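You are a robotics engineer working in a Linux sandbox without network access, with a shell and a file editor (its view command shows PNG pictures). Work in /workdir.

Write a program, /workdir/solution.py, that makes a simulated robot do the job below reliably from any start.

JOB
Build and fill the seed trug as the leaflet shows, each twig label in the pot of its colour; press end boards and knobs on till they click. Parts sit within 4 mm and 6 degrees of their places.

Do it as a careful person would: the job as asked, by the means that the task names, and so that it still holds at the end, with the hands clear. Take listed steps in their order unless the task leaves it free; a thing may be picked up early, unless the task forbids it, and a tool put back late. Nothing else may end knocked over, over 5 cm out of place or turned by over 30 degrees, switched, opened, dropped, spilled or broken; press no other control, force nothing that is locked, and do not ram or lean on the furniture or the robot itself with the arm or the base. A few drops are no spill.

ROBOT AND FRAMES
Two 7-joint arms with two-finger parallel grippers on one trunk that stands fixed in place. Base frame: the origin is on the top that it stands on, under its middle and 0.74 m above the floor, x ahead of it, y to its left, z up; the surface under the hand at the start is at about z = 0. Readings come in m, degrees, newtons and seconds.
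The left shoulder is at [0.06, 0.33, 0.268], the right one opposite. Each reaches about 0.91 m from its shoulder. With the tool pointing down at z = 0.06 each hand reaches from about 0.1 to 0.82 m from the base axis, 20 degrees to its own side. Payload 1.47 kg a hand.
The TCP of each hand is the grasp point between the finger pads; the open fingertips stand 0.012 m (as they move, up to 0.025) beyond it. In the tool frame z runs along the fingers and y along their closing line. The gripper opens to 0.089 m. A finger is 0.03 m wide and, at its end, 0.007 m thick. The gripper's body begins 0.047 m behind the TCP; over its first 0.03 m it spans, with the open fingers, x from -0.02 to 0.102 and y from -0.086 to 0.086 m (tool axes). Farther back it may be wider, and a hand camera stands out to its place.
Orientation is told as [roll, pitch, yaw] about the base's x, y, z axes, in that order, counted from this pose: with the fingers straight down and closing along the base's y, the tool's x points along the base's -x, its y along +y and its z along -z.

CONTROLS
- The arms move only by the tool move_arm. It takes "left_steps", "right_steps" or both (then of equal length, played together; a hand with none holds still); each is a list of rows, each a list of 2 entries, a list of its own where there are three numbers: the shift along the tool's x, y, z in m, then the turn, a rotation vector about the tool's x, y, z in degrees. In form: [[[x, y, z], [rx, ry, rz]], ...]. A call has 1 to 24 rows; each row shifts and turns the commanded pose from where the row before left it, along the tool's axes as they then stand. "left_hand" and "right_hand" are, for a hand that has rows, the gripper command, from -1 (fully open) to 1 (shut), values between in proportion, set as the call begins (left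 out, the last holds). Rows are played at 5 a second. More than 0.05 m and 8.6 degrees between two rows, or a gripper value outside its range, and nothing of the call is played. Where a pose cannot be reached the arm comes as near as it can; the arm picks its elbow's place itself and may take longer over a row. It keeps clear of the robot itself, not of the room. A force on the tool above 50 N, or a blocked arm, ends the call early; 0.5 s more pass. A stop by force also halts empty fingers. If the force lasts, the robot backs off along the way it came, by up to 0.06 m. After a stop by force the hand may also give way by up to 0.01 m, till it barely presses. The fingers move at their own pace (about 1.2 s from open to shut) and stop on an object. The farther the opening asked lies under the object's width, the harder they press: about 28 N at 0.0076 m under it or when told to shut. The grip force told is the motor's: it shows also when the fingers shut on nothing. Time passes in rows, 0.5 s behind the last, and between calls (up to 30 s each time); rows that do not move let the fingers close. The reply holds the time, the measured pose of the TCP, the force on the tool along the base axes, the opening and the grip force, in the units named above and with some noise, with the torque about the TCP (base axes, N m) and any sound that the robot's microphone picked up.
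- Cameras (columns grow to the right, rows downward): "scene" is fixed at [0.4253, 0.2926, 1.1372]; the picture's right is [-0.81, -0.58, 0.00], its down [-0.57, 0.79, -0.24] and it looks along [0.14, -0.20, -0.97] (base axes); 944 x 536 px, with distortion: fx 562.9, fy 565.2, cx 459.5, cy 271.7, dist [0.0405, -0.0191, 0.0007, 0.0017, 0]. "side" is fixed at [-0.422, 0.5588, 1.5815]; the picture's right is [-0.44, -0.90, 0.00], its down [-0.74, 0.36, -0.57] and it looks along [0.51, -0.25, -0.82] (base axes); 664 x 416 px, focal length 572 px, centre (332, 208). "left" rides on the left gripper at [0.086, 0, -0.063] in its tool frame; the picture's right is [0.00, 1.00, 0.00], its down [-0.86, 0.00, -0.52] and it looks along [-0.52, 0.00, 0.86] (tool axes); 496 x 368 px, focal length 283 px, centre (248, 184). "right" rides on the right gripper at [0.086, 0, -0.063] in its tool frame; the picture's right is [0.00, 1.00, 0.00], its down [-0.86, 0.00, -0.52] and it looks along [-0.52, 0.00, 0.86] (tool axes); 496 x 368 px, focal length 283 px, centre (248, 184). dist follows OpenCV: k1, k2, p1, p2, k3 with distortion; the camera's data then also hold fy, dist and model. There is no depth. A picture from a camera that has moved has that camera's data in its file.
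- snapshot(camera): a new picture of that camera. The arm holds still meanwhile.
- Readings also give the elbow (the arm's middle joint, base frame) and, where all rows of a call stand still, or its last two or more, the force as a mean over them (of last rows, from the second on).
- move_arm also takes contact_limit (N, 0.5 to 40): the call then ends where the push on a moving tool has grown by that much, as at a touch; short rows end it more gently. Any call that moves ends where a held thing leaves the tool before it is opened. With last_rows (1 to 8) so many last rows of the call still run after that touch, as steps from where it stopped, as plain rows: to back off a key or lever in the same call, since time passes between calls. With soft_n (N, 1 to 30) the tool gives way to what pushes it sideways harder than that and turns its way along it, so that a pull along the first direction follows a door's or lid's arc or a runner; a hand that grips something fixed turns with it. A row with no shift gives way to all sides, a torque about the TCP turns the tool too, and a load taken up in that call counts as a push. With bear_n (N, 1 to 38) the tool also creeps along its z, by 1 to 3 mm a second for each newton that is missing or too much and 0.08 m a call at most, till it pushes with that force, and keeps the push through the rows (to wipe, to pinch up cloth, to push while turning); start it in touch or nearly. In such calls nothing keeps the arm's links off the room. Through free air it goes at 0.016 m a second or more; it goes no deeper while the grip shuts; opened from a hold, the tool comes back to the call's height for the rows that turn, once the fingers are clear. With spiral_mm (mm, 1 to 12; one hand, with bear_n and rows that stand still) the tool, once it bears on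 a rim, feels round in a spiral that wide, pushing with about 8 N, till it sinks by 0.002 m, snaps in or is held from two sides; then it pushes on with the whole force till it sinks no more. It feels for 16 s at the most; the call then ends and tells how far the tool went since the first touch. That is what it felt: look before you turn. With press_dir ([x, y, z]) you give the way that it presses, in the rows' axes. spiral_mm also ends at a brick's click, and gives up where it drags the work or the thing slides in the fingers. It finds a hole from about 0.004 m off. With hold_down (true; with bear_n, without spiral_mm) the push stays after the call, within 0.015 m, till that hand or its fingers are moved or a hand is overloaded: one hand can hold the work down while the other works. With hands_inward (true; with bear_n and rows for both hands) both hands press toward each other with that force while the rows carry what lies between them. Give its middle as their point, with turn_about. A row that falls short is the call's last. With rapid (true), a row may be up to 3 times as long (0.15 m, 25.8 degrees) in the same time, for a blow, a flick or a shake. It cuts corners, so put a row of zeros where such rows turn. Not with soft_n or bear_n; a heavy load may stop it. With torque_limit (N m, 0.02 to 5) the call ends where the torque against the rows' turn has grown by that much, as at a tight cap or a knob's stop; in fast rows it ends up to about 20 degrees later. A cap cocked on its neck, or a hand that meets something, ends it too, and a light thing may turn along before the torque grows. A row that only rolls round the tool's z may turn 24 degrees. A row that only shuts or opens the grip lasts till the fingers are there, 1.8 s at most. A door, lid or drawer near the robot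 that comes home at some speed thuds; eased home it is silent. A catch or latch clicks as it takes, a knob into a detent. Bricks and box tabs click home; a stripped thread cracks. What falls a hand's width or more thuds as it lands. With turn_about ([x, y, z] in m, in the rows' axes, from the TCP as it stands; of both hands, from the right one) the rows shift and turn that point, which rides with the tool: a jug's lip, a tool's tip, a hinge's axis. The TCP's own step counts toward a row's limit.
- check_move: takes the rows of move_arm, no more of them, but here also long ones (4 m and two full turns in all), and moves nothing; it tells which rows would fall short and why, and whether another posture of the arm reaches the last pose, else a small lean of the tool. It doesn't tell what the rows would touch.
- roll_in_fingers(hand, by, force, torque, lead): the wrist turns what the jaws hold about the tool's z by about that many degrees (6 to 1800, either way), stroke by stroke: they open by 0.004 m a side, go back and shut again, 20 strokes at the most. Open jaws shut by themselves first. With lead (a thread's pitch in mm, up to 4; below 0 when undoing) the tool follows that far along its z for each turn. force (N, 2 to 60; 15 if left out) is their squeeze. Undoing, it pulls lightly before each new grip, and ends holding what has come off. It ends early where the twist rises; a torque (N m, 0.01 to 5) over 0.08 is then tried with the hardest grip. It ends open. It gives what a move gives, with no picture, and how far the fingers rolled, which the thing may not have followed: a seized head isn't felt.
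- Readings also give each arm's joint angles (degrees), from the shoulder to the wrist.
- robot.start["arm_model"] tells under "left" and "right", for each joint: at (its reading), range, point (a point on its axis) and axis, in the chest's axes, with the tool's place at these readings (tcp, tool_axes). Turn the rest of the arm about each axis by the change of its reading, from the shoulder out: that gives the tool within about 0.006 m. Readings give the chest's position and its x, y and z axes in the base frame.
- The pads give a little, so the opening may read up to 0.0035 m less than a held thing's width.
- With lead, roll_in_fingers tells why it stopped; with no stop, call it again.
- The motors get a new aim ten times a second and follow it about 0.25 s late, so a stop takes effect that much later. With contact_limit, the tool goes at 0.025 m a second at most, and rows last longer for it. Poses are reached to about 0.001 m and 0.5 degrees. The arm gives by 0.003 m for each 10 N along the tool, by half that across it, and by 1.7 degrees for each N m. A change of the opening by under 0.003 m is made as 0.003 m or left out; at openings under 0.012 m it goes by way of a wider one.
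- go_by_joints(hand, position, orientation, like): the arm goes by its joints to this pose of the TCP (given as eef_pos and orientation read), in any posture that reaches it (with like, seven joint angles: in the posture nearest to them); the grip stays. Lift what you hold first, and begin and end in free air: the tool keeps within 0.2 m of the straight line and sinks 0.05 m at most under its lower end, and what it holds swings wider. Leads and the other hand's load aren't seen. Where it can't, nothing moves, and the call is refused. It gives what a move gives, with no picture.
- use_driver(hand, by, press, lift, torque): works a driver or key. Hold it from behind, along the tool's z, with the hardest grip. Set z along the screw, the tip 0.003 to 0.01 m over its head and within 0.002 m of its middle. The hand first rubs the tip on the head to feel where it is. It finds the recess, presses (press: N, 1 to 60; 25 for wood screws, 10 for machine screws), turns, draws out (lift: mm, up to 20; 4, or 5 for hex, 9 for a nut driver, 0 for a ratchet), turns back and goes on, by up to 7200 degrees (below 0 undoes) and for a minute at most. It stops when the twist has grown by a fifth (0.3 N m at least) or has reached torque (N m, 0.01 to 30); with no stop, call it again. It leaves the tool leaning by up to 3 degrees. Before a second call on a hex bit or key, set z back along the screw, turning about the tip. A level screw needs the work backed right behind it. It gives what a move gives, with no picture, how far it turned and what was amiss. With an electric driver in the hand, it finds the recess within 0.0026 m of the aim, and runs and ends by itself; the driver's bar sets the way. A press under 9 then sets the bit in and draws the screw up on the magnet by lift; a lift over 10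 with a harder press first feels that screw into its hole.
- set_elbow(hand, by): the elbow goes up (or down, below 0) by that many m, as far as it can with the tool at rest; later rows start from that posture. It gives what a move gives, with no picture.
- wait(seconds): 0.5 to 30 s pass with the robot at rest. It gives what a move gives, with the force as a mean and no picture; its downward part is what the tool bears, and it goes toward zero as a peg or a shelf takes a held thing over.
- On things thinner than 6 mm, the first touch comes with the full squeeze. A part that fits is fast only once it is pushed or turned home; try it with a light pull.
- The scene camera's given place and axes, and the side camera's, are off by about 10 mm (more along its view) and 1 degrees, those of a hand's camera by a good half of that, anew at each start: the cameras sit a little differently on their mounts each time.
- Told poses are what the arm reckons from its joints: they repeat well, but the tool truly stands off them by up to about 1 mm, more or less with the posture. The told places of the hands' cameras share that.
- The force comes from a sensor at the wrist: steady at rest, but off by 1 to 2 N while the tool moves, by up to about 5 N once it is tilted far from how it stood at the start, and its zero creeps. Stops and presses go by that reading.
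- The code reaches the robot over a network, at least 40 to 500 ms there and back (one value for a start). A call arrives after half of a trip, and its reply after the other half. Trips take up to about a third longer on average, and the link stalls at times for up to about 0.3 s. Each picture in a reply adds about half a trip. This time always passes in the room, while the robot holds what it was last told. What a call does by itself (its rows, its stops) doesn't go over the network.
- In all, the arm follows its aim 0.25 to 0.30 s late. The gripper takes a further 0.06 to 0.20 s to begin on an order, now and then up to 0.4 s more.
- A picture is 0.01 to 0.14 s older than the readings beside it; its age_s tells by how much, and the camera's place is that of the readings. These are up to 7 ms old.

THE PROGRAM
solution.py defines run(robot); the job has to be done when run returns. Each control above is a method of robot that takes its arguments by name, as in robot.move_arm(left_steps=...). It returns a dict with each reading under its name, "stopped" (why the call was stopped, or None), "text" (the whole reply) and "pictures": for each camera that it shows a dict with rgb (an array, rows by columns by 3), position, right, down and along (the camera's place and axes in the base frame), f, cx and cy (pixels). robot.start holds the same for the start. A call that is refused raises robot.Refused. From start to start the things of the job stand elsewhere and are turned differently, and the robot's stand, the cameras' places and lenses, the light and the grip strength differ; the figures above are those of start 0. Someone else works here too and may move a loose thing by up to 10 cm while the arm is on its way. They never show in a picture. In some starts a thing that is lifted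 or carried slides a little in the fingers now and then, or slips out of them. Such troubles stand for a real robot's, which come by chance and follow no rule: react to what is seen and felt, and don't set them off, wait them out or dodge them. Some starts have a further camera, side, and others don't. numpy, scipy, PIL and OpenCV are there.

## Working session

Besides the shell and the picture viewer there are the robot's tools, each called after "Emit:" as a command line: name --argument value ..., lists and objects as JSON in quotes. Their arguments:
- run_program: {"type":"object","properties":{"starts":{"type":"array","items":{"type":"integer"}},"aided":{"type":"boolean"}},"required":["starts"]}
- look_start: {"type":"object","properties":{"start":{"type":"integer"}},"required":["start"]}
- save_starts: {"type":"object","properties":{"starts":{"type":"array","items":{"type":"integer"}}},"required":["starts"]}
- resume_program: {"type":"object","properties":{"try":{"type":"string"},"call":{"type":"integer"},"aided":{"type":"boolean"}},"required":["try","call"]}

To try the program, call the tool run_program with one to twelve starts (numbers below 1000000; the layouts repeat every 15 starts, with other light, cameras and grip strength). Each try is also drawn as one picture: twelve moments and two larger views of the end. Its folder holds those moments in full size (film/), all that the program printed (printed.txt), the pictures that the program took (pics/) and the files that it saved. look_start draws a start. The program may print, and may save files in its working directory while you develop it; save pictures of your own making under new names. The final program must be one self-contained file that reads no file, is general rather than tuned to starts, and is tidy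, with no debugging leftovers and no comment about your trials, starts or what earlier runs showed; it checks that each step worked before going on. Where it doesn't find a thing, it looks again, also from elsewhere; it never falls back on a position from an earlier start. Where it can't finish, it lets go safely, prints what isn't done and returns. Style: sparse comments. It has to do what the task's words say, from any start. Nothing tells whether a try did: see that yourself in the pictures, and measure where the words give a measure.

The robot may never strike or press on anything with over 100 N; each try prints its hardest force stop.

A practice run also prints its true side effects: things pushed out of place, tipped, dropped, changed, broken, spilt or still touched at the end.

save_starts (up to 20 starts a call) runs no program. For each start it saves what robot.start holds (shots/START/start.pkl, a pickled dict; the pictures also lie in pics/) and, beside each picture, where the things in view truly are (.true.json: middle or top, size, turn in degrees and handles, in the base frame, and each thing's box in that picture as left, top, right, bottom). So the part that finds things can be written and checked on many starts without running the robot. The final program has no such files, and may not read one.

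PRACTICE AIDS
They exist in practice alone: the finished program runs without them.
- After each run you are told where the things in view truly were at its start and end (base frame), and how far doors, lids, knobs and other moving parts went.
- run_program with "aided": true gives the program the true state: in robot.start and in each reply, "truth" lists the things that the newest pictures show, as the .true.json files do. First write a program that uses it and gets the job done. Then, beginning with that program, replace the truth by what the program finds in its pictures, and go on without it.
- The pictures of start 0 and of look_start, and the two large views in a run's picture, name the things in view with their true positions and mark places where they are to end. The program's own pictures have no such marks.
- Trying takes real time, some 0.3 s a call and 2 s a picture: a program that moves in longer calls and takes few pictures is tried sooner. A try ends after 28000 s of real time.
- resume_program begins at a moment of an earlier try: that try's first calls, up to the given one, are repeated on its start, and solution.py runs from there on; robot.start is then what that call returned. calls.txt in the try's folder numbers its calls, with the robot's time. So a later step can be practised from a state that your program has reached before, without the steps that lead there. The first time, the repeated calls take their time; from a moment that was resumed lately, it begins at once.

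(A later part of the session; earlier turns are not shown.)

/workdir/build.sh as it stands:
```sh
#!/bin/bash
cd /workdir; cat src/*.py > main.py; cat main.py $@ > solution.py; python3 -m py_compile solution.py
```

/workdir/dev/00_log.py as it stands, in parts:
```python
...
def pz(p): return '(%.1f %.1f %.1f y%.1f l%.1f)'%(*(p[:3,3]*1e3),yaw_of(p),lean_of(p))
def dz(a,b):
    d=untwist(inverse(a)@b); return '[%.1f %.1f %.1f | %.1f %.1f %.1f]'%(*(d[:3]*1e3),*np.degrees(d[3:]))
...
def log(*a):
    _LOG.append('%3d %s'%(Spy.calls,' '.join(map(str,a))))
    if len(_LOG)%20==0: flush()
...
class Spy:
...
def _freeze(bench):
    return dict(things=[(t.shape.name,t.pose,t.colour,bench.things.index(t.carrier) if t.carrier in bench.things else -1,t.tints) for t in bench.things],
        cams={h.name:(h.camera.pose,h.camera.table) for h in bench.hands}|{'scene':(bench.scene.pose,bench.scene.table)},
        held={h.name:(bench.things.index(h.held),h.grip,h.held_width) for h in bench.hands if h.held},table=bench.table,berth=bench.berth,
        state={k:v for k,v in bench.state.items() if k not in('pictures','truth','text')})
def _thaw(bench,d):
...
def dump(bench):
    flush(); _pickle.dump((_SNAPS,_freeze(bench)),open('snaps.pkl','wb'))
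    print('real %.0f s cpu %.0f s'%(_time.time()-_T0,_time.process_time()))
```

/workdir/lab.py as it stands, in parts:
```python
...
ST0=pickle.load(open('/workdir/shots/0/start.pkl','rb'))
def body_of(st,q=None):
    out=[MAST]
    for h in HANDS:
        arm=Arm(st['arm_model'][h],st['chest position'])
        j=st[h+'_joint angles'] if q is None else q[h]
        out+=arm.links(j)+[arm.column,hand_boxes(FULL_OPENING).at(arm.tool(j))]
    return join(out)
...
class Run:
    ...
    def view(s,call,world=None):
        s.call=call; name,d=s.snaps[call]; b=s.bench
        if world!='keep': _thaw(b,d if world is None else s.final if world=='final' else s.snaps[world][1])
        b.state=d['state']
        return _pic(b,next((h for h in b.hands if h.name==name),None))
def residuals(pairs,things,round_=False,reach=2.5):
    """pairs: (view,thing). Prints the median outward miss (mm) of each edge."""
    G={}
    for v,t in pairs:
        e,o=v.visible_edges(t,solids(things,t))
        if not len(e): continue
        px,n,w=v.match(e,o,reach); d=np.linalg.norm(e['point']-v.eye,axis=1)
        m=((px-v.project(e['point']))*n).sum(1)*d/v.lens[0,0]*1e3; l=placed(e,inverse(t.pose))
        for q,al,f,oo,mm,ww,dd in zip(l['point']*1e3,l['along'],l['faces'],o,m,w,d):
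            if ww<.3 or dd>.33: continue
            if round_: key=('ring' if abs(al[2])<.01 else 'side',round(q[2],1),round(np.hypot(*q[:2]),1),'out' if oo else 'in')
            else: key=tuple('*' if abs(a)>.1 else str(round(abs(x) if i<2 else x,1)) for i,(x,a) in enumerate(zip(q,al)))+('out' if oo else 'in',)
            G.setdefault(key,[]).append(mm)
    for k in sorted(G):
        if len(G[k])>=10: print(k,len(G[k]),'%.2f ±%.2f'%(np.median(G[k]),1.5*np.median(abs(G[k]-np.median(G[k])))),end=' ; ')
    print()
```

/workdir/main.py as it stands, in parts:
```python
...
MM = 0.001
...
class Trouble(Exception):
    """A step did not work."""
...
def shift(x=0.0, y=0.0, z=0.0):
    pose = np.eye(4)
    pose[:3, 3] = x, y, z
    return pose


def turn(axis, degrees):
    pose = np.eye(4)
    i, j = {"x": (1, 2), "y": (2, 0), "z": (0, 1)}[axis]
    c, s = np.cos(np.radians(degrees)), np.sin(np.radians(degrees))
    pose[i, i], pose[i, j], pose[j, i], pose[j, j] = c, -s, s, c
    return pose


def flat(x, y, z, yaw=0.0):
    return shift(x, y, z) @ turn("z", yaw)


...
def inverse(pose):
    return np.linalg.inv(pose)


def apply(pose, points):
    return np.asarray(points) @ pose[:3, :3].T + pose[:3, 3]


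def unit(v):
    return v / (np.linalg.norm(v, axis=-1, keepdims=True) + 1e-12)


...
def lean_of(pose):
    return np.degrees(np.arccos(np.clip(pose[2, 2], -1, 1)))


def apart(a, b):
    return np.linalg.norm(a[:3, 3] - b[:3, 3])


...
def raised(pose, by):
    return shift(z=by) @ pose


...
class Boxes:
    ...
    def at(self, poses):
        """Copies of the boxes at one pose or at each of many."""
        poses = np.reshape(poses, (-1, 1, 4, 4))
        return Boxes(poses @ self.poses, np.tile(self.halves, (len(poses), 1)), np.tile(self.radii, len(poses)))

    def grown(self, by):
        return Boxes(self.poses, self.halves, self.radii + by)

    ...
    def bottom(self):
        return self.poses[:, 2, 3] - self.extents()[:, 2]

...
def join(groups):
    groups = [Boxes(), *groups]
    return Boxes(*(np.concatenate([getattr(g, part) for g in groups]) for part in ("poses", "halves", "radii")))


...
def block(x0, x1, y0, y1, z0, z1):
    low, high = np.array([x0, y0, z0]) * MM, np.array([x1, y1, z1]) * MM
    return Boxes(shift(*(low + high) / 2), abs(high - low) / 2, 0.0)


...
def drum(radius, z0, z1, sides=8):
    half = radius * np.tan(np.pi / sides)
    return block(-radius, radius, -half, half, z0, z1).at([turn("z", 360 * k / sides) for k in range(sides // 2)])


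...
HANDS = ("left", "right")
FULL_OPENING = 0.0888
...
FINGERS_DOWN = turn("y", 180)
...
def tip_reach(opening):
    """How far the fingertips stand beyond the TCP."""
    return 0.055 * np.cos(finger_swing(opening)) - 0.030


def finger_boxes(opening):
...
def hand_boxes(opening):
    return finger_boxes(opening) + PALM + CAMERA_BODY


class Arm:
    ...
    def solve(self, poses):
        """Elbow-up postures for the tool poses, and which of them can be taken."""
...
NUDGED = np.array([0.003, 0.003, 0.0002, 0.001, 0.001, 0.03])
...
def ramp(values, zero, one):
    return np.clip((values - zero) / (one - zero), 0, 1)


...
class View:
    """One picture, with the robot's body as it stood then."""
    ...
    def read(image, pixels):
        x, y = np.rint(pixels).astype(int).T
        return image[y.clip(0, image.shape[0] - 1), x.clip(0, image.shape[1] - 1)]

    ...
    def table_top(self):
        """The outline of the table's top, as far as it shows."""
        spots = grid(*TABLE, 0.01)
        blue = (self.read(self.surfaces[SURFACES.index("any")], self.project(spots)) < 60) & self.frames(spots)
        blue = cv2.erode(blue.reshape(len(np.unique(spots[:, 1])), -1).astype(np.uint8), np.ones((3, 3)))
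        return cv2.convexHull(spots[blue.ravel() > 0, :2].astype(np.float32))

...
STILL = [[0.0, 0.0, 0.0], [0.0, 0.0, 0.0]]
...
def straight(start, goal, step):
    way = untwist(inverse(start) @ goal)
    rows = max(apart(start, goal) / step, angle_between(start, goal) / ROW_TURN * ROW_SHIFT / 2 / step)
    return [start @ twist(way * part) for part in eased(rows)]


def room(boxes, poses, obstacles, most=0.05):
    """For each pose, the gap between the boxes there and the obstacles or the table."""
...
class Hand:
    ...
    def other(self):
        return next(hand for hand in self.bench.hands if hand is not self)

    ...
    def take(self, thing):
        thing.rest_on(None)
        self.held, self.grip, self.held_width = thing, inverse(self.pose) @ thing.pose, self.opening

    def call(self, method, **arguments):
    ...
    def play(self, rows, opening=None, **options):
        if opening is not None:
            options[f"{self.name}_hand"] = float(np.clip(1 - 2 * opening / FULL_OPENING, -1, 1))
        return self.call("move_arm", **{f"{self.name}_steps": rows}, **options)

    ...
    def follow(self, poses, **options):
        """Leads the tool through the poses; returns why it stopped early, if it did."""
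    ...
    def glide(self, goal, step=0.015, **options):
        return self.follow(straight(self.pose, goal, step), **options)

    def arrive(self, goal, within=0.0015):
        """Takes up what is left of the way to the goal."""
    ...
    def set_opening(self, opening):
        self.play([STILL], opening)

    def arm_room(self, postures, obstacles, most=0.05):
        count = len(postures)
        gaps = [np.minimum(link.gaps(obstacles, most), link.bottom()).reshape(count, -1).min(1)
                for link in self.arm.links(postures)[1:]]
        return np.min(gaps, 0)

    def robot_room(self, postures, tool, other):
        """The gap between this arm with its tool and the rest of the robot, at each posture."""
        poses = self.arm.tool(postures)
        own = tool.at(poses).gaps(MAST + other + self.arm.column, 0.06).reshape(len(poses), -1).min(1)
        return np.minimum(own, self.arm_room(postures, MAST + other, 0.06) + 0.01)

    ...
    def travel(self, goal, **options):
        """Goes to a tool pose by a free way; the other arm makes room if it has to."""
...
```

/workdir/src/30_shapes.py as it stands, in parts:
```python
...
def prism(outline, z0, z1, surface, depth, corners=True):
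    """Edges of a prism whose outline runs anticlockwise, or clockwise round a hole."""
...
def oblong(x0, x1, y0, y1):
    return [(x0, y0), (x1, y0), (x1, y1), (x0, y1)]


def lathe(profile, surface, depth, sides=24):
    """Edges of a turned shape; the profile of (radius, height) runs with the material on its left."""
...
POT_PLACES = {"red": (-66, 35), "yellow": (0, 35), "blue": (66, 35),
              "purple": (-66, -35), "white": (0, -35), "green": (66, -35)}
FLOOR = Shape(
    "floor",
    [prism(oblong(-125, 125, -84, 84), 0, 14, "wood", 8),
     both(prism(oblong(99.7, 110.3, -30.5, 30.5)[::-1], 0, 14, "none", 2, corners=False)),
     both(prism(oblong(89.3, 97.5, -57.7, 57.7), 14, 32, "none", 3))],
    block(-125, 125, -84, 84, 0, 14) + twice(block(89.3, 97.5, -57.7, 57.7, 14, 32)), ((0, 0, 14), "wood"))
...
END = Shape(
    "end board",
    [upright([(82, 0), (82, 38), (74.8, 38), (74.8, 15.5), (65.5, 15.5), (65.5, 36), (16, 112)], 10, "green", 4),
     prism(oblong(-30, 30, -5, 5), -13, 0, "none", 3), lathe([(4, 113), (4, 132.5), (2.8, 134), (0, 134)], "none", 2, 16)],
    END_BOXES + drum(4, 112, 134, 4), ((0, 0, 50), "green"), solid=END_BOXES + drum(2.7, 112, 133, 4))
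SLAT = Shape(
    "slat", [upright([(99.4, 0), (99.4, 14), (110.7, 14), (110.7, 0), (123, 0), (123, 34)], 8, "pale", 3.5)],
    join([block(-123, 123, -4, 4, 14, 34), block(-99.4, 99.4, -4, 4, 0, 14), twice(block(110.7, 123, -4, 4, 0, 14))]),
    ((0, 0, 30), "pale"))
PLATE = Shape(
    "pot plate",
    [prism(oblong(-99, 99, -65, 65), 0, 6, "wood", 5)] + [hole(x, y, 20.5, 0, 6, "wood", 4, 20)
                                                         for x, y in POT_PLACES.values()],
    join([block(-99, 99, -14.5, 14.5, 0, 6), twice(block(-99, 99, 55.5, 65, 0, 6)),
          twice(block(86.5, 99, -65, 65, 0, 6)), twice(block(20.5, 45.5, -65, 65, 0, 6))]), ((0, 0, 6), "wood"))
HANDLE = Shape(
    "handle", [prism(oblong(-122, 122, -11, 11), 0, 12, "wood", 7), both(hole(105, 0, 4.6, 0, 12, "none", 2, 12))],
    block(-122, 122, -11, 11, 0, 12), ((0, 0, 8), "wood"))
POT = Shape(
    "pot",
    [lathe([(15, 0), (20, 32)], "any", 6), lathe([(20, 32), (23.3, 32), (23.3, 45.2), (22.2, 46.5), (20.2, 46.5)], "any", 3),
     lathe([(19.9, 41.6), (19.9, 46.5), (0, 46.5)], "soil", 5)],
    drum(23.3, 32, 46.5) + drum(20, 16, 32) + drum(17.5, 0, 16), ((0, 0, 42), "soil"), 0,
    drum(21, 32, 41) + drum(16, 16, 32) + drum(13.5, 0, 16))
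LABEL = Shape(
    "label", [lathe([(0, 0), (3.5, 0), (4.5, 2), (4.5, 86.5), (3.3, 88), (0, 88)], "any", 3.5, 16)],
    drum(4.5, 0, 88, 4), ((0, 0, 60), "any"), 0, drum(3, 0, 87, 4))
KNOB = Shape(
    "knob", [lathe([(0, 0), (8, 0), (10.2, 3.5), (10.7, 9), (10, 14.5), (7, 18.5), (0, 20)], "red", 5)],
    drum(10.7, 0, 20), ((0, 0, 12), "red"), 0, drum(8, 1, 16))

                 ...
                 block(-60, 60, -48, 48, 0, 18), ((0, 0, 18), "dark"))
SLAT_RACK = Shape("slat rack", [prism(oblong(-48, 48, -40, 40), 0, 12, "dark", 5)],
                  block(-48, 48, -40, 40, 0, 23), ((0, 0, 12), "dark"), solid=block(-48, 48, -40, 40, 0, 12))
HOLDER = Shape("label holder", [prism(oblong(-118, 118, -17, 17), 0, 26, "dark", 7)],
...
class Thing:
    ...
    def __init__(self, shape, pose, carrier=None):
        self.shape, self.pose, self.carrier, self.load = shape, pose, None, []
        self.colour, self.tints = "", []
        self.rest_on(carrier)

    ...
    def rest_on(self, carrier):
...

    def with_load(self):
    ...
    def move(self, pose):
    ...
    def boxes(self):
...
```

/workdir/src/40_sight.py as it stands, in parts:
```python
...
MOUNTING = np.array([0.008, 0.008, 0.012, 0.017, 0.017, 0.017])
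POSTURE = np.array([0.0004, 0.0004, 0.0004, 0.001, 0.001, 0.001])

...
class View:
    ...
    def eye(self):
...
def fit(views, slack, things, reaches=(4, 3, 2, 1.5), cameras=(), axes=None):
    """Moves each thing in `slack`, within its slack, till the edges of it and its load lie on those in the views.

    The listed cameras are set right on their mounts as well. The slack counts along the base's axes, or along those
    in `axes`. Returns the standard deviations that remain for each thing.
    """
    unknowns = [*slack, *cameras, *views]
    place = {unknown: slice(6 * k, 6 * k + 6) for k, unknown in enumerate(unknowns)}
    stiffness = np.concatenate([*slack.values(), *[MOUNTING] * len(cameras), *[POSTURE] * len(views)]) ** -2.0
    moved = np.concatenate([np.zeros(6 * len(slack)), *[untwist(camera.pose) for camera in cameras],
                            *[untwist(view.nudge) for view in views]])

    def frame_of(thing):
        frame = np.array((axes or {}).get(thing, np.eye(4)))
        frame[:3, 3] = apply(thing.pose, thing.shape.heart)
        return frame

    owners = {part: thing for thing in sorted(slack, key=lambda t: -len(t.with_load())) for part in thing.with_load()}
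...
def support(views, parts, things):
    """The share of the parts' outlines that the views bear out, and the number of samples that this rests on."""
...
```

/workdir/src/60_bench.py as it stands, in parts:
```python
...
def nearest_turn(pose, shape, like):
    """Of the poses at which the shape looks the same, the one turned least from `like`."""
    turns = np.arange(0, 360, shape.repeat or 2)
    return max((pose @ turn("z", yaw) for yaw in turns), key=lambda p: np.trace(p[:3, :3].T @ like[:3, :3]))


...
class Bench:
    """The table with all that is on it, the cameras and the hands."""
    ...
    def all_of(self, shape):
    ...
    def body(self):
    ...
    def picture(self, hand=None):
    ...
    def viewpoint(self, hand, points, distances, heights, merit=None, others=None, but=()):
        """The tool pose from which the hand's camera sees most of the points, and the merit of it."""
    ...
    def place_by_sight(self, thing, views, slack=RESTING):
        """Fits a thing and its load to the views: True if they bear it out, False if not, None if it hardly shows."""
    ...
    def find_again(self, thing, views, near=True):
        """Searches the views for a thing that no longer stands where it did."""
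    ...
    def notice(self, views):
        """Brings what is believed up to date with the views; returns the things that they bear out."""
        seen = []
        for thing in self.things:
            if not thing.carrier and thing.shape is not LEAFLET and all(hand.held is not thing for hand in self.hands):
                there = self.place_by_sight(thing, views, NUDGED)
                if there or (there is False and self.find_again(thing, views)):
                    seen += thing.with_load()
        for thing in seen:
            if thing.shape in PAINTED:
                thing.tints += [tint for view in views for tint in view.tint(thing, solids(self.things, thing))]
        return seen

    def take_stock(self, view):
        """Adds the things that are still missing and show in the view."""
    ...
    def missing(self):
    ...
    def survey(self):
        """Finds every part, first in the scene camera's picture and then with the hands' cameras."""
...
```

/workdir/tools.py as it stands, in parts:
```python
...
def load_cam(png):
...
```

View /workdir/v/a.png

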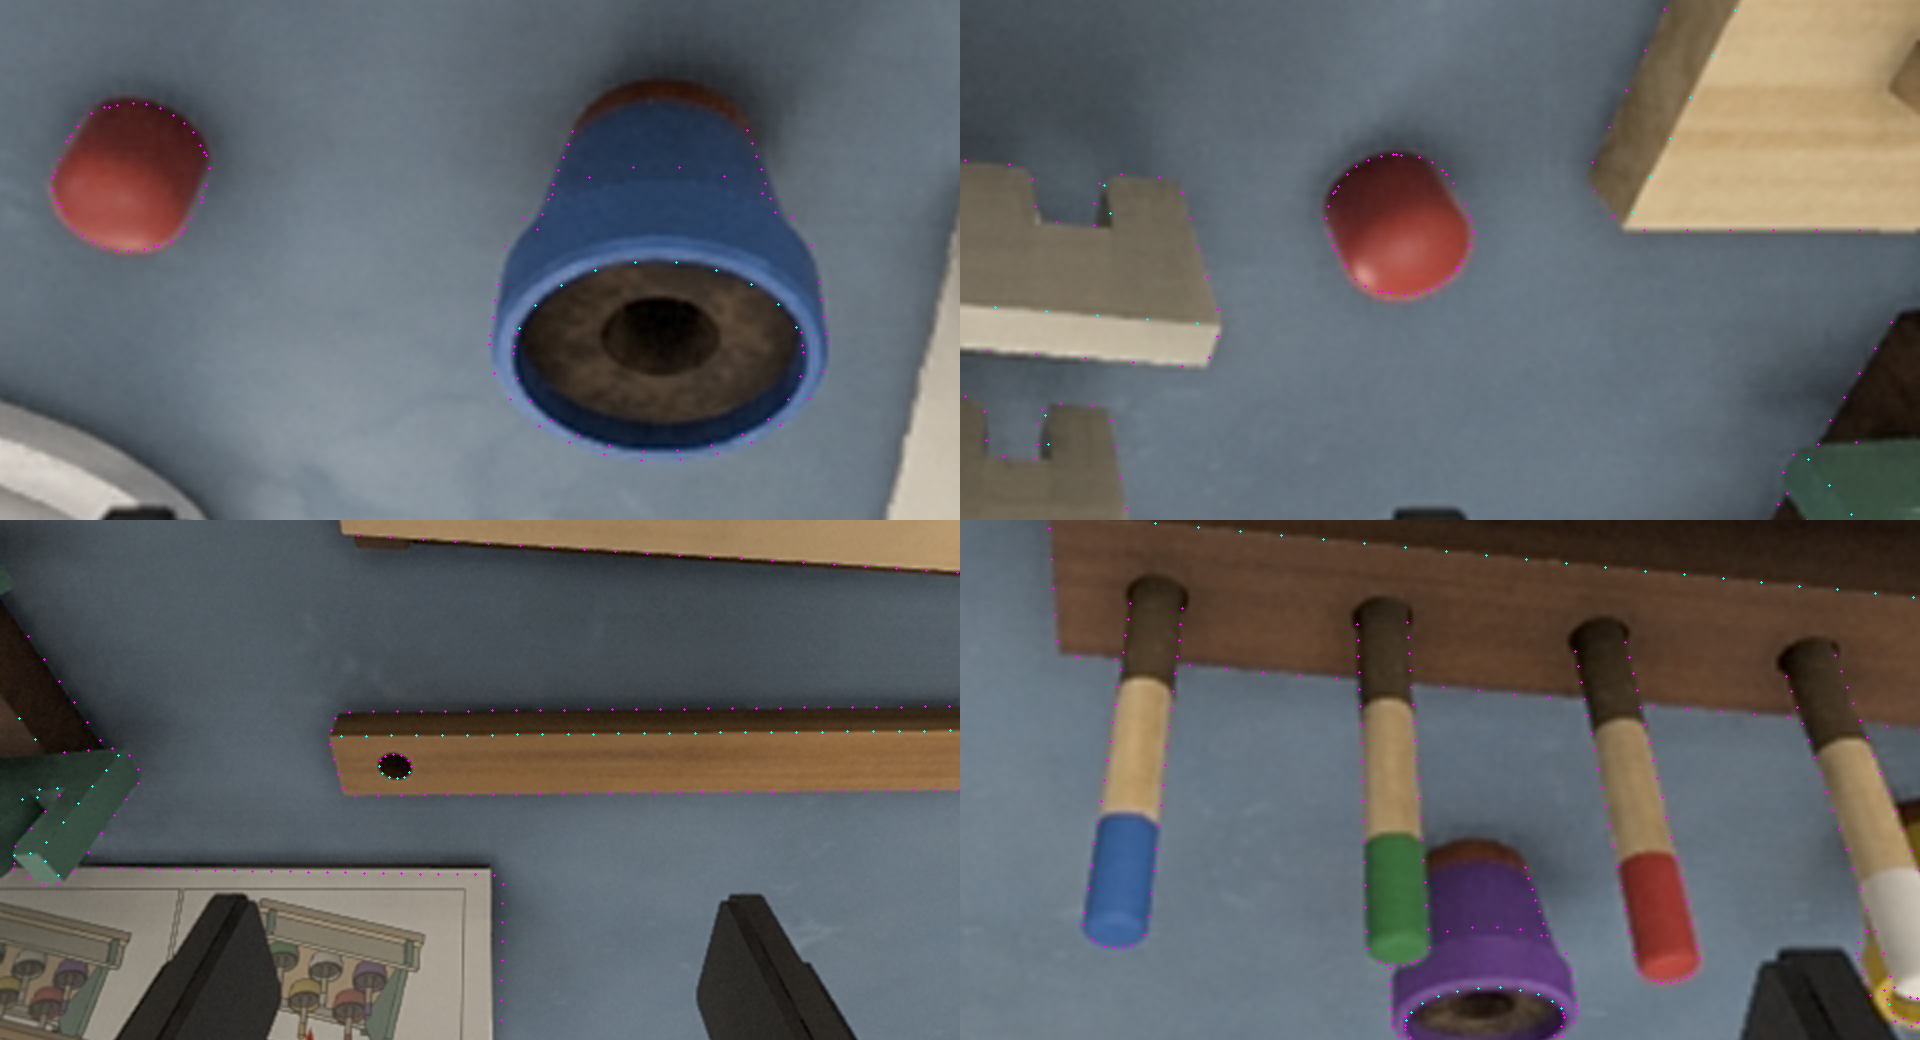

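```bash
cd /workdir && python3 - <<'E'
p='/workdir/src/30_shapes.py';s=open(p).read()
a=s.index('    [lathe([(15, 0)');b=s.index('    drum(23.3, 32')
s=s[:a]+'''    [lathe([(0, 0), (15, 0), (19.8, 32)], "any", 6),
     lathe([(19.8, 32), (22.4, 33), (23.2, 44.5), (22.4, 45.7), (20.2, 46)], "any", 3),
     lathe([(19.9, 45), (19.9, 46), (0, 46)], "soil", 5), lathe([(8.3, 41), (8.3, 41.6), (0, 41.6)], "none", 2, 12)],
'''+s[b:]
s=s.replace("[(0, 0), (8, 0), (10.2, 3.5), (10.7, 9), (10, 14.5), (7, 18.5), (0, 20)]","[(0, 0), (9, 0), (10, 1.5), (10, 14.5), (8.8, 17), (6, 19), (0, 20)]")
s=s.replace("drum(10.7, 0, 20)","drum(10, 0, 20)")
s=s.replace("(82, 38), (74.8, 38), (74.8, 15.5), (65.5, 15.5), (65.5, 36), (16, 112)], 10, \"green\", 4)","(82, 38), (76.3, 38), (74.8, 33), (74.8, 15.5), (65.5, 15.5), (65.5, 36), (16, 112)],\n             10, \"green\", 4)")
s=s.replace("[(99.4, 0), (99.4, 14), (110.7, 14), (110.7, 0), (123, 0), (123, 34)], 8, \"pale\", 3.5)]","[(98, 0), (99.4, 4), (99.4, 14), (110.6, 14), (110.6, 4), (112, 0), (123, 0), (123, 34)],\n                     8, \"pale\", 3.5)]")
s=s.replace("[(4, 113), (4, 132.5), (2.8, 134), (0, 134)]","[(4, 113), (4, 133), (3, 134.5), (0, 134.5)]")
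s=s.replace("[prism(oblong(-48, 48, -40, 40), 0, 12, \"dark\", 5)]","[prism(oblong(-50, 50, -40, 40), 0, 12, \"dark\", 5)]").replace("block(-48, 48, -40, 40, 0, 23)","block(-50, 50, -41, 41, 0, 23)")
open(p,'w').write(s)
p='/workdir/lab.py';s=open(p).read()
s=s.replace("round(q[2],1),round(np.hypot(*q[:2]),1)","round(float(q[2]),1),round(float(np.hypot(*q[:2])),1)").replace("dd>.33","dd>.4")
open(p,'w').write(s)
E
./build.sh; python3 t_shape.py pot knob | sed "s/'//g" | tail -12; python3 t_cal.py 009 | cut -c1-250 | sed 's/np.float64//g'
```

```text
green pot (621.2 287.4 0.0 y-2.9 l0.0) [  0.96 122.  ]
purple pot (215.3 153.4 0.3 y0.8 l0.0) [  0.79 147.  ]
yellow pot (99.7 133.2 0.3 y-9.5 l0.0) [  0.86 117.  ]
red pot (835.7 202.2 0.1 y1.6 l0.0) [ 0.87 91.  ]
white pot (503.3 222.4 0.4 y1.6 l0.0) [  0.83 376.  ]
blue pot (228.6 -213.0 0.2 y4.9 l0.0) [  0.66 274.  ]
knob (349.4 -66.9 -0.1 y5.0 l0.0) [  0.97 427.  ]
knob (144.0 -211.3 -0.1 y4.6 l0.0) [  1. 105.]
pot
(ring, -0.0, 15.0, out) 129 -0.06 ±0.24 ; (ring, 33.0, 22.4, out) 116 0.26 ±0.58 ; (ring, 41.6, 8.3, in) 68 0.01 ±0.33 ; (ring, 41.6, 8.3, out) 76 -0.36 ±0.30 ; (ring, 44.5, 23.2, out) 78 0.14 ±0.23 ; (ring, 45.7, 22.4, out) 74 -0.50 ±1.40 ; (ring, 46.0, 19.9, in) 133 0.05 ±0.11 ; (ring, 46.0, 19.9, out) 145 0.31 ±0.29 ; (side, 1.8, 15.3, out) 25 0.29 ±0.33 ; (side, 5.3, 15.8, out) 25 0.56 ±0.27 ; (side, 8.9, 16.3, out) 25 0.89 ±0.34 ; (side, 12.4, 16.9, out) 25 0.96 ±0.35 ; (side, 16.0, 17.4, out) 25 1.19 ±0.35 ; (side, 19.6, 17.9, out) 22 1.18 ±0.51 ; (side, 23.1, 18.5, out) 15 1.12 ±0.26 ; (side, 34.9, 22.5, out) 25 0.64 ±0.29 ; (side, 38.8, 22.8, out) 24 0.46 ±0.23 ; (side, 42.6, 23.1, out) 23 0.22 ±0.28 ; 
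knob
(ring, 0.0, 9.0, out) 43 -0.08 ±0.11 ; (ring, 1.5, 10.0, out) 130 -0.04 ±0.28 ; (ring, 14.5, 10.0, out) 98 -0.28 ±0.53 ; (ring, 17.0, 8.8, out) 104 -0.09 ±0.53 ; (side, 3.1, 10.0, out) 31 -0.47 ±0.24 ; (side, 6.4, 10.0, out) 32 -0.39 ±0.29 ; (side, 9.6, 10.0, out) 34 -0.35 ±0.25 ; (side, 12.9, 10.0, out) 35 -0.29 ±0.29 ; 
[np.True_, np.True_, np.True_, np.True_, np.True_, np.True_]
(509.2 20.5 0.3 y179.8 l0.1) ['[8.6 -4.7 10.2 | 0.0 0.1 0.1]', '[1.2 2.8 -8.0 | 0.1 -0.1 -0.1]']
['[-0.3 0.1 0.4 | -0.0 -0.0 0.0]', '[0.0 -0.8 -0.3 | 0.1 0.0 -0.0]', '[0.1 0.6 -0.0 | -0.1 0.0 0.0]', '[0.5 -0.2 -0.4 | 0.0 0.1 0.0]', '[-0.1 0.6 0.2 | -0.1 -0.0 -0.0]', '[-0.5 -0.4 0.1 | 0.0 -0.1 -0.0]']
[((1.0), 124), ((0.9112903225806451), 124), ((0.9919354838709677), 124), ((1.0), 120), ((0.9112903225806451), 124), ((0.9838709677419355), 124)]
(509.2 20.5 0.4 y179.8 l0.1) ['[8.4 -4.8 10.3 | 0.0 0.1 0.2]', '[1.2 2.8 -8.1 | 0.1 -0.1 -0.0]']
['[-0.2 0.1 0.5 | -0.0 -0.0 0.0]', '[0.1 -0.8 -0.4 | 0.1 0.0 -0.0]', '[0.2 0.7 -0.1 | -0.1 0.0 0.0]', '[0.5 -0.2 -0.4 | 0.0 0.1 0.0]', '[-0.0 0.6 0.3 | -0.1 0.0 -0.0]', '[-0.5 -0.4 0.1 | 0.0 -0.1 -0.0]']
[((1.0), 124), ((0.8870967741935484), 124), ((0.9919354838709677), 124), ((1.0), 120), ((0.9112903225806451), 124), ((0.9838709677419355), 124)]
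floor 509.6,21.1(1.00/124) 509.3,21.6(0.90/124) 510.0,20.8(0.99/124) 508.4,20.1(1.00/120) 509.1,19.6(0.90/124) 508.6,19.6(0.98/124)
pot plate 773.0,-35.0(0.83/107) 770.3,-37.1(0.72/40) 773.8,-34.9(0.90/134) 771.1,-35.7(0.91/96) 772.0,-36.3(0.85/59) 771.7,-36.1(0.80/138)
end rack 519.1,-134.4(0.95/149) - 519.8,-134.4(0.98/144) 517.8,-135.3(0.96/156) 518.3,-135.0(1.00/16) 518.7,-135.5(0.97/143)
slat rack 185.6,-70.8(0.96/52) - - 185.0,-71.3(1.00/54) - 185.2,-70.6(0.92/12)
handle 779.0,-159.6(1.00/63) - 779.9,-158.7(0.97/33) 779.9,-158.7(1.00/22) - 779.9,-159.4(1.00/36)
label holder - 186.6,40.1(1.00/22) - 186.4,37.9(1.00/18) 187.1,38.4(1.00/27) 187.0,38.5(1.00/14)
pot - 622.1,290.4(0.80/69) 624.0,289.7(0.87/54) - 621.4,286.9(0.80/69) 621.4,287.0(0.79/68)
pot - 214.3,157.8(0.93/27) - - 215.0,154.8(0.82/34) -
pot - - - - - -
pot - - - - 835.7,201.5(1.00/20) -
pot - 504.0,225.8(0.83/70) 505.8,224.8(0.77/66) - 503.9,222.8(0.80/70) 504.1,222.6(0.77/65)
pot 227.8,-212.8(0.78/41) - - 227.1,-212.5(0.94/18) - -
knob 349.8,-66.4(0.85/34) 349.8,-65.2(1.00/32) 350.5,-66.3(0.97/32) 349.1,-66.6(1.00/32) 349.6,-67.4(0.97/32) 349.1,-66.9(0.96/23)
knob - - - - - -
```

```bash
cd /workdir && python3 - <<'E'
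p='/workdir/src/30_shapes.py';s=open(p).read()
s=s.replace("[(0, 0), (15, 0), (19.8, 32)]","[(0, 0), (15, 0), (21.6, 32)]").replace("[(19.8, 32), (22.4, 33), (23.2, 44.5), (22.4, 45.7), (20.2, 46)]","[(21.6, 32), (23.1, 33.5), (23.3, 44.5), (22.4, 45.8), (20.2, 46.2)]")
s=s.replace("[(19.9, 45), (19.9, 46), (0, 46)]","[(20, 45), (20, 46.2), (0, 46.2)]")
s=s.replace("drum(23.3, 32, 46.5) + drum(20, 16, 32) + drum(17.5, 0, 16)","drum(23.3, 32, 46.5, 12) + drum(21.6, 16, 32) + drum(18.3, 0, 16)")
s=s.replace("(9, 0), (10, 1.5), (10, 14.5), (8.8, 17)","(9, 0), (9.7, 1.5), (9.7, 14.5), (8.6, 17)")
s=s.replace('''        self.colour, self.tints = "", []''','''        self.colour, self.tints, self.seen_from = "", [], np.inf''')
open(p,'w').write(s)
p='/workdir/src/60_bench.py';s=open(p).read()
s=s.replace('''                there = self.place_by_sight(thing, views, NUDGED)
                if there or (there is False and self.find_again(thing, views)):
                    seen += thing.with_load()
''','''                before, distance = thing.pose, min(apart(view.pose, thing.pose) for view in views)
                there = self.place_by_sight(thing, views, NUDGED)
                if there or (there is False and self.find_again(thing, views)):
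                    seen += thing.with_load()
                    if distance > thing.seen_from + 0.05 and apart(before, thing.pose) < 0.005:
                        thing.move(before)
                    else:
                        thing.seen_from = distance
''')
open(p,'w').write(s)
E
cat > src/70_grips.py <<'E'
# ---------------------------------------------------------------- choosing a grip

HEIGHTS = np.array([0, 0.008, 0.02, 0.035, 0.05, 0.07, 0.095, 0.125, 0.16])
TILTS = (0, 10, -10, 20, -20, 30, -30, 40, -40, 50, -50, 60, -60)


class Grasp:
    """A way to hold a part: the tool's pose in the part's frame, and the openings (given in mm) round it."""

    def __init__(self, point, pad, width, tilt, cost=0.0, yaw=0.0, spare=16.0):
        self.width, self.wide, self.loose = width * MM, (width + spare) * MM, (width + 9) * MM
        self.pose = (flat(*np.multiply(point, MM), yaw) @ FINGERS_DOWN @ turn("y", tilt)
                     @ shift(z=pad * MM - tip_reach(self.width)))
        self.cost = cost + abs(tilt) / 20


def off_table(height, pad, tilt):
    return max(height, 1.8 + pad * np.cos(np.radians(tilt)) + 15.3 * abs(np.sin(np.radians(tilt))))


GRASPS = {
    END: [Grasp((0, 0, 87), 10, 10, tilt, spare=18) for tilt in TILTS[:9]],
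    SLAT: [Grasp((x, 0, 25), 9, 8, tilt, abs(x) / 30) for x in (0, 25, -25, 50, -50, 75, -75) for tilt in TILTS[:9]],
    PLATE: [Grasp((x, y, z), 0, width, tilt, cost + (z + 4) / 3, yaw, 21)
            for x, y, yaw, width, cost in ((0, 0, 0, 42, 0), (66, 0, 0, 42, 1.5), (-66, 0, 0, 42, 1.5),
                                           *[(x, y, 90, 38, 1.5) for x in (33, -33) for y in (35, -35)])
            for z in (-4, -1.5, 1) for tilt in (0, 8, -8, 15, -15, 20, -20) if z < 0 or not tilt],
    HANDLE: [Grasp((x, 0, off_table(0, 5, tilt)), 5, 22, tilt, abs(x) / 30, spare=20)
             for x in (0, 25, -25, 50, -50, 75, -75) for tilt in TILTS[:9]],
    POT: [Grasp((0, 0, 43), 6, 46.5, tilt) for tilt in TILTS],
    LABEL: [Grasp((0, 0, 78), 9, 9, tilt, spare=15) for tilt in TILTS],
    KNOB: [Grasp((0, 0, off_table(10, 6, tilt)), 6, 19.5, tilt, spare=20) for tilt in TILTS[:9]],
}
RISE = {END: 0.095, SLAT: 0.07, PLATE: 0.07, HANDLE: 0.05, POT: 0.07, LABEL: 0.07, KNOB: 0.05}


def alike(pose, shape):
    return np.array([pose @ turn("z", yaw) for yaw in range(0, 360, shape.repeat or 15)])


class Stand:
    """A tool pose at which a part is taken or left, with the pose straight above it from which the tool comes."""

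    def __init__(self, part, tool, above, joints, cost):
        self.part, self.tool, self.above, self.joints, self.cost = part, tool, above, joints, cost


def stands(hand, shape, poses, grasp, opening, obstacles, tool_in_part=None):
    """The part's poses at which the hand can come down from above with this grasp."""
    tool_in_part = grasp.pose if tool_in_part is None else tool_in_part
    poses = poses[hand.arm.solve(poses @ tool_in_part)[1]]
    if not len(poses):
        return []
    tools = np.array([shift(z=height) for height in HEIGHTS]) @ (poses @ tool_in_part)[:, None]
    opened, carried = hand_boxes(opening), shape.boxes.at(inverse(tool_in_part))
    fingers = opened + finger_boxes(grasp.width)
    gaps = fingers.at(tools).gaps(obstacles, 0.015).reshape(len(poses), len(HEIGHTS), -1).min(2)
    found = []
    for pose, column, gap in zip(poses, tools, gaps):
        if gap[:4].min() < 0.0012 or fingers.at(column[0]).bottom().min() < 0.0005:
            continue
        joints, fine = hand.arm.solve(column)
        fine &= (gap > 0.0012) & (abs(joints[:, 6] - joints[0, 6]) < 90)
        fine &= hand.arm_room(joints, obstacles) > 0.015
        fine &= hand.robot_room(joints, opened, hand.other.body(hand.other.parked)) > 0.012
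        clear = (HEIGHTS >= RISE[shape]) & (gap > 0.012) & (room(carried, column, obstacles, 0.015) > 0.01)
        tops = np.nonzero(clear & np.logical_and.accumulate(fine))[0]
        if len(tops):
            tight = 3 * ramp(gap[:tops[0] + 1].min(), 0.007, 0.001)
            strain = ramp(joints[:tops[0] + 1, 3].min(), 60, 25) + 0.5 * ramp(abs(joints[0, 6]), 130, 170)
            found.append(Stand(pose, column[0], column[tops[0]], joints[0], tight + strain))
    return found


class Plan:
    def __init__(self, hand, grasp, take, leave):
        self.hand, self.grasp, self.take, self.leave = hand, grasp, take, leave
        turning = abs(take.joints - leave.joints).max() + abs(take.joints - hand.joints).max()
        self.cost = grasp.cost + take.cost + leave.cost + turning / 400


def best_plan(bench, thing, goal, hands=None):
    """The best hand and grasp to bring the thing to the goal, or None."""
    obstacles, best = bench.obstacles(thing), None
    for grasp in sorted(GRASPS[thing.shape], key=lambda grasp: grasp.cost):
        if best and grasp.cost > best.cost - 0.4:
            break
        for hand in hands or bench.hands:
            takes = stands(hand, thing.shape, alike(thing.pose, thing.shape), grasp, grasp.wide, obstacles)
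            leaves = takes and stands(hand, thing.shape, alike(goal, thing.shape), grasp, grasp.loose, obstacles)
            plans = [Plan(hand, grasp, take, leave) for take in takes for leave in leaves]
            best = min(plans + [best] * bool(best), key=lambda plan: plan.cost, default=None)
    return best


E
cat > src/80_job.py <<'E'
# ---------------------------------------------------------------- the job

SEATS = {END: [flat(x, 0, 0.014, 90) for x in (-0.105, 0.105)],
         SLAT: [shift(0, y, 0.0155) for y in (0.0702, -0.0702)],
         PLATE: [shift(z=0.032)],
         POT: [shift(x * MM, y * MM, 0.014) for x, y in POT_PLACES.values()],
         LABEL: [shift(x * MM, y * MM, 0.024) for x, y in POT_PLACES.values()],
         HANDLE: [shift(z=0.126)],
         KNOB: [shift(x, 0, 0.138) for x in (-0.105, 0.105)]}


E
./build.sh; cat > t_plan.py <<'E'
from lab import *
Q={h:[-72.5,-25,-2,125,-.8,80,.9] for h in HANDS}
class R:
    start=dict(ST0)
for h in HANDS:
    R.start[h+'_joint angles']=Q[h]
def world(f):
    b=Bench(R);c='cache/'+f.split('/')[1]+'.pkl'
    if os.path.exists(c): _thaw(b,pickle.load(open(c,'rb')));return b
    v=View(load_cam(f),b.scene,body_of(ST0,Q).grown(.01));b.take_stock(v);b.table=v.table_top()
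    os.makedirs('cache',exist_ok=True);pickle.dump(_freeze(b),open(c,'wb'));return b
if __name__=='__main__':
  for f in sorted(glob.glob('runs/00[78]_*/pics/007_scene.png'))[int(sys.argv[1]):int(sys.argv[2])]:
    b=world(f);fl=b.all_of(FLOOR)[0];o=[];t0=time.time()
    for sh,seats in SEATS.items():
        o.append(sh.name[:5]+':')
        for t,seat in zip(b.all_of(sh),seats):
            p=best_plan(b,t,fl.pose@seat)
            o.append('--(%.2f,%.2f)'%tuple(t.pose[:2,3]) if p is None else '%s%.0f/%.1f'%(p.hand.name[0],180-lean_of(p.grasp.pose),p.cost))
            t.rest_on(fl);t.move(fl.pose@seat)
    print(f[9:16],[m.name for m in b.missing()],*o,'%.0fs'%(time.time()-t0))
E
python3 t_plan.py 0 7 & python3 t_plan.py 7 13; wait
```

```text
Traceback (most recent call last):
  File "/workdir/t_plan.py", line 14, in <module>
    b=world(f);fl=b.all_of(FLOOR)[0];o=[];t0=time.time()
  File "/workdir/t_plan.py", line 11, in world
    os.makedirs('cache',exist_ok=True);pickle.dump(_freeze(b),open(c,'wb'));return b
                                                   ^^^^^^^
NameError: name '_freeze' is not defined
Traceback (most recent call last):
  File "/workdir/t_plan.py", line 14, in <module>
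    b=world(f);fl=b.all_of(FLOOR)[0];o=[];t0=time.time()
  File "/workdir/t_plan.py", line 11, in world
    os.makedirs('cache',exist_ok=True);pickle.dump(_freeze(b),open(c,'wb'));return b
                                                   ^^^^^^^
NameError: name '_freeze' is not defined
```

```bash
cd /workdir && echo "__all__=[k for k in list(globals()) if not k.startswith('__')]" >> lab.py; export OMP_NUM_THREADS=1 OPENBLAS_NUM_THREADS=1; python3 t_plan.py 0 7 & python3 t_plan.py 7 13; wait
```

```text
start22 [] end b: l30/1.9 r0/0.4 slat: l0/1.6 l0/1.9 pot p: l15/3.4 pot: r0/3.3 l0/1.4 r0/3.2 l0/3.1 r10/2.6 l30/5.1 label: l0/0.5 l0/0.5 l0/0.4 l0/0.4 l0/0.4 l0/0.4 handl: r10/0.9 knob: l0/1.9 l0/2.0 22s
start23 [] end b: r30/2.1 r0/0.4 slat: l0/1.5 l0/1.5 pot p: --(0.85,-0.01) pot: l0/3.1 r0/1.4 r0/3.1 l0/3.2 l30/3.1 r0/3.1 label: r0/0.4 r0/0.4 r0/0.4 l0/0.5 r0/0.5 r0/0.5 handl: r20/1.3 knob: l10/3.5 l0/1.9 27s
start24 [] end b: r30/1.8 r0/0.4 slat: l0/1.5 --(0.22,-0.08) pot p: r15/1.6 pot: l30/4.5 r0/1.5 r0/3.0 l0/3.0 l0/1.3 r0/3.2 label: l0/0.3 l0/0.4 l0/0.5 r0/0.4 r0/0.5 l0/0.6 handl: r30/2.2 knob: l0/2.0 l0/2.2 22s
start25 ['pot'] end b: r30/1.8 r0/0.4 slat: l0/1.6 l0/1.6 pot p: r15/3.5 pot: r0/3.2 r0/1.5 l0/3.1 l0/3.0 l30/3.0 label: l0/0.4 l0/0.4 l0/0.4 l0/0.5 l0/0.5 l0/0.5 handl: --(0.82,-0.26) knob: l0/3.2 l0/1.9 22s
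start26 [] end b: r30/1.9 l0/0.3 slat: l0/1.4 l0/1.5 pot p: l8/0.9 pot: l0/3.1 r0/1.4 l0/3.2 r0/3.1 l20/2.8 r0/3.0 label: r0/0.4 r0/0.4 r10/0.9 r10/1.4 r20/1.7 r30/2.2 handl: r0/0.5 knob: l20/4.1 l0/1.8 20s
start27 ['pot'] end b: r30/1.8 r0/0.5 slat: l0/1.5 l0/1.5 pot p: r20/4.2 pot: l0/3.0 l0/1.3 l0/3.1 l20/3.6 r10/2.0 label: l0/0.3 l0/0.4 r0/0.5 r0/0.4 r0/0.5 r0/0.5 handl: r40/2.9 knob: l0/2.0 l0/1.9 19s
start5/ [] end b: r30/1.9 l0/0.4 slat: l0/1.8 l0/2.2 pot p: r8/0.9 pot: r20/3.4 r0/1.3 r0/3.0 l20/3.8 l0/1.5 l30/4.4 label: r0/0.3 r0/0.4 r10/0.9 r10/1.2 r20/1.6 r30/2.1 handl: r0/0.5 knob: l0/1.8 l0/2.2 20s
start15 [] end b: r30/1.8 r0/0.4 slat: l0/1.5 l0/1.5 pot p: r15/1.6 pot: r0/3.2 l0/1.3 l0/3.2 l0/3.0 l20/2.6 r0/3.3 label: l0/0.4 l0/0.4 l0/0.5 r0/0.4 r0/0.5 r0/0.5 handl: r10/1.0 knob: l10/3.3 l0/1.9 22s
start16 [] end b: r30/1.9 r0/0.4 slat: l0/1.5 l0/1.5 pot p: --(0.80,-0.02) pot: r0/3.2 l0/1.3 l20/3.5 r0/3.2 l0/1.3 --(0.90,0.10) label: l0/0.5 l0/0.5 l0/0.4 l0/0.4 l0/0.4 l0/0.4 handl: r40/2.7 knob: r0/2.2 l0/2.0 20s
start17 [] end b: r30/1.9 r0/0.4 slat: l0/1.5 l0/1.5 pot p: r15/1.2 pot: l0/3.0 l60/6.5 l0/3.2 l0/3.0 l0/1.3 r0/3.2 label: l0/0.3 l0/0.4 l0/0.5 r0/0.4 r0/0.5 r0/0.5 handl: r30/1.9 knob: l0/2.0 --(0.23,-0.33) 21s
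start18 [] end b: r30/1.8 l0/0.4 slat: l0/1.6 l0/1.5 pot p: r15/1.2 pot: l0/3.0 r0/1.4 r20/3.5 l0/3.1 l10/2.1 l30/4.4 label: l0/0.4 r0/0.4 r0/0.5 r0/0.5 r0/0.5 r0/0.6 handl: r20/1.8 knob: l0/2.0 l0/2.0 19s
start19 ['pot'] end b: r30/1.8 r0/0.4 slat: l0/1.6 l0/1.5 pot p: r15/1.1 pot: l0/3.0 r0/1.4 l0/3.4 l0/3.0 r30/3.0 label: l0/0.4 l0/0.4 l0/0.5 r0/0.4 r0/0.5 r0/0.5 handl: l10/1.3 knob: r0/1.8 l0/2.0 19s
start21 [] end b: r30/1.9 l0/0.5 slat: l0/1.5 l0/1.5 pot p: r15/1.4 pot: r20/3.5 r0/1.4 l0/3.4 l20/3.8 l0/1.5 l0/3.0 label: r0/0.5 r0/0.6 l10/1.0 r0/0.4 l0/0.4 l0/0.4 handl: r10/0.8 knob: r0/1.8 l0/2.1 19s
```

```bash
cd /workdir && python3 - <<'E'
p='/workdir/src/40_sight.py';s=open(p).read()
s=s.replace('''        frame = np.array((axes or {}).get(thing, np.eye(4)))
        frame[:3, 3] = apply(thing.pose, thing.shape.heart)
        return frame
''','''        return (axes or {}).get(thing, shift(*apply(thing.pose, thing.shape.heart)))
''')
s=s.replace("POSTURE = np.array([0.0004, 0.0004, 0.0004, 0.001, 0.001, 0.001])","POSTURE = np.array([0.0006, 0.0006, 0.0006, 0.0015, 0.0015, 0.0015])\nGRIPPED = np.array([0.004, 0.001, 0.004, 0.02, 0.08, 0.02])")
s=s.replace("or along those\n    in `axes`","or in the\n    frames in `axes`")
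open(p,'w').write(s)
p='/workdir/src/60_bench.py';s=open(p).read()
s=s.replace('''    turns = np.arange(0, 360, shape.repeat or 2)
    return max((pose @ turn("z", yaw) for yaw in turns), key=lambda p: np.trace(p[:3, :3].T @ like[:3, :3]))
''','''    rest = pose[:3, :3].T @ like[:3, :3]
    yaw = np.degrees(np.arctan2(rest[1, 0] - rest[0, 1], rest[0, 0] + rest[1, 1]))
    return pose @ turn("z", shape.repeat * round(yaw / shape.repeat) if shape.repeat else yaw)
''')
open(p,'w').write(s)
p='/workdir/src/70_grips.py';s=open(p).read()
s=s.replace("END: [Grasp((0, 0, 87), 10, 10, tilt, spare=18) for tilt in TILTS[:9]],","END: [Grasp((0, 0, z), 10, 10, tilt, (z - 87) / 20) for z in (87, 93, 99) for tilt in TILTS[:9]],")
open(p,'w').write(s)
E
cat >> src/80_job.py <<'E'
GATES = {END: [0.019], SLAT: [0.042], PLATE: [0.122, 0.026], POT: [0.035], LABEL: [0.043], HANDLE: [0.027],
         KNOB: [0.015]}


class Job:
    def __init__(self, robot):
        self.bench = Bench(robot)

    @property
    def floor(self):
        return self.bench.all_of(FLOOR)[0]

    def pick(self, things, goal):
        """Takes up the handiest of the things; returns the plan that it was taken by."""
        bench = self.bench
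        for _ in range(5):
            plans = {thing: best_plan(bench, thing, goal) for thing in things}
            thing = min(things, key=lambda thing: plans[thing].cost if plans[thing] else np.inf)
            plan, believed = plans[thing], thing.pose
            if not plan:
                raise Trouble(f"no way to take the {thing}")
            hand = plan.hand
            hand.set_opening(plan.grasp.wide)
            hand.travel(plan.take.above)
            view = bench.picture(hand)
            bench.notice([view])
            if not bench.place_by_sight(thing, [view], NUDGED):
                raise Trouble(f"the {thing} is not where it was")
            if apart(thing.pose, believed) < 0.006:
                break
        tool = nearest_turn(thing.pose, thing.shape, plan.take.part) @ plan.grasp.pose
        rise = plan.take.above[2, 3] - plan.take.tool[2, 3]
        way = straight(hand.pose, raised(tool, rise * 0.85), 0.01) + straight(raised(tool, rise * 0.85), tool, 0.005)
        if hand.follow(way, contact_limit=7):
            raise Trouble(f"the fingers met something by the {thing}")
        hand.arrive(tool, 0.0007)
        hand.set_opening(0.0)
        if abs(hand.opening - plan.grasp.width + MM) > 0.004:
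            raise Trouble(f"the fingers missed the {thing}")
        hand.take(thing)
        if hand.follow(straight(hand.pose, raised(hand.pose, rise), 0.01)):
            raise Trouble(f"the {thing} is stuck")
        return plan

    def post_watcher(self, hand, stand):
        """Brings the other hand's camera to where it sees the held part go in."""
        thing, bench = hand.held, self.bench
        poses = [raised(stand.part, height) for height in GATES[thing.shape]]
        points = np.concatenate([apply(pose, thing.shape.edges["point"][:60]) for pose in poses])
        postures = hand.arm.solve([stand.tool, stand.above])[0]
        others = join([hand.body(joints) for joints in postures])

        def broadside(lenses):
            sight = unit(lenses[:, :3, 3] - points.mean(0))
            across = abs(sight @ stand.tool[:3, 1]) if thing.shape.repeat else np.hypot(*sight[:, :2].T)
            return 0.4 + across

        pose, _ = bench.viewpoint(hand.other, points, (0.17, 0.22, 0.28, 0.36), (20, 32, 45, 58), broadside, others, [thing])
        if pose is None:
            raise Trouble("no place to watch from")
        hand.other.set_opening(FULL_OPENING)
        hand.other.travel(pose)

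    def sight_held(self, hand):
        """Measures where the held part is against the trug."""
        thing, bench = hand.held, self.bench
        views = [bench.picture(hand.other), bench.picture(hand)]
        for _ in range(2):
            fit(views, {thing: GRIPPED, self.floor: NUDGED}, bench.things, (6, 4, 2.5, 1.5), axes={thing: hand.pose})
        hand.grip = inverse(hand.pose) @ thing.pose
        return views

    def tool_for(self, hand, seat, height=0.0):
        thing = hand.held
        return nearest_turn(raised(self.floor.pose @ seat, height), thing.shape, thing.pose) @ inverse(hand.grip)


E
cat > dev/exp.py <<'E'
_sh=Job.sight_held
def _sh2(s,hand):
    g=hand.grip;f=s.floor.pose;v=_sh(s,hand)
    log('HELD',hand.held,'slide',dz(np.eye(4),hand.grip@inverse(g)),'floor',dz(f,s.floor.pose),'sup',[np.round(support([x],[hand.held],s.bench.things),2).tolist() for x in v],[np.round(support([x],s.floor.with_load(),s.bench.things),2).tolist() for x in v],[dz(np.eye(4),x.nudge) for x in v]);return v
Job.sight_held=_sh2
def mount(j,things,seat):
    b=j.bench;plan=j.pick(things,j.floor.pose@seat);hand=plan.hand;thing=hand.held
    log('PICKED',thing,hand.name,'tilt',180-lean_of(plan.grasp.pose),pz(thing.pose))
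    hand.travel(plan.leave.above); j.post_watcher(hand,plan.leave)
    for gate in GATES[thing.shape]:
        hand.glide(j.tool_for(hand,seat,gate),0.005,contact_limit=6)
        for k in range(2):
            j.sight_held(hand); goal=j.tool_for(hand,seat,gate); log('OFF',dz(goal,hand.pose))
            hand.glide(goal,0.005)
    goal=j.tool_for(hand,seat)
    st=hand.glide(raised(goal,-0.002),0.002,contact_limit=6); log('LEFT',dz(goal,hand.pose))
    if thing.shape in (END,KNOB):
        j.sight_held(hand)
        hand.play([STILL]*10,bear_n=30); log('PRESSED',dz(goal,hand.pose))
    j.sight_held(hand); log('SEAT',dz(nearest_turn(j.floor.pose@seat,thing.shape,thing.pose),thing.pose))
    hand.held=None; hand.set_opening(plan.grasp.loose)
    thing.rest_on(j.floor); thing.move(nearest_turn(j.floor.pose@seat,thing.shape,thing.pose))
    hand.glide(raised(hand.pose,plan.leave.above[2,3]-plan.leave.tool[2,3]),0.01)
    b.picture(hand.other)
def run(robot):
    j=Job(Spy(robot));b=j.bench
    try:
        b.survey()
        for h in b.hands: h.call('set_elbow',hand=h.name,by=0.3)
        for sh in (END,SLAT,PLATE):
            for seat in SEATS[sh]: mount(j,[t for t in b.all_of(sh) if t.carrier is not j.floor],seat)
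    except Exception: print(_tb.format_exc())
    dump(b)
E
sed -i "s/extra=\[l for l in o\['text'\].split('\\\\n') if not l.startswith(('left_','right_','time','chest'))\]/extra=[l for l in o['text'].split('\\\\n') if not l.startswith(('left_','right_','time','chest','left joints','right joints'))]/" dev/00_log.py; grep -n "extra=" dev/00_log.py; ./build.sh dev/00_log.py dev/exp.py
```

```text
24:            extra=[l for l in o['text'].split('\n') if not l.startswith(('left_','right_','time','chest','left joints','right joints'))]
```

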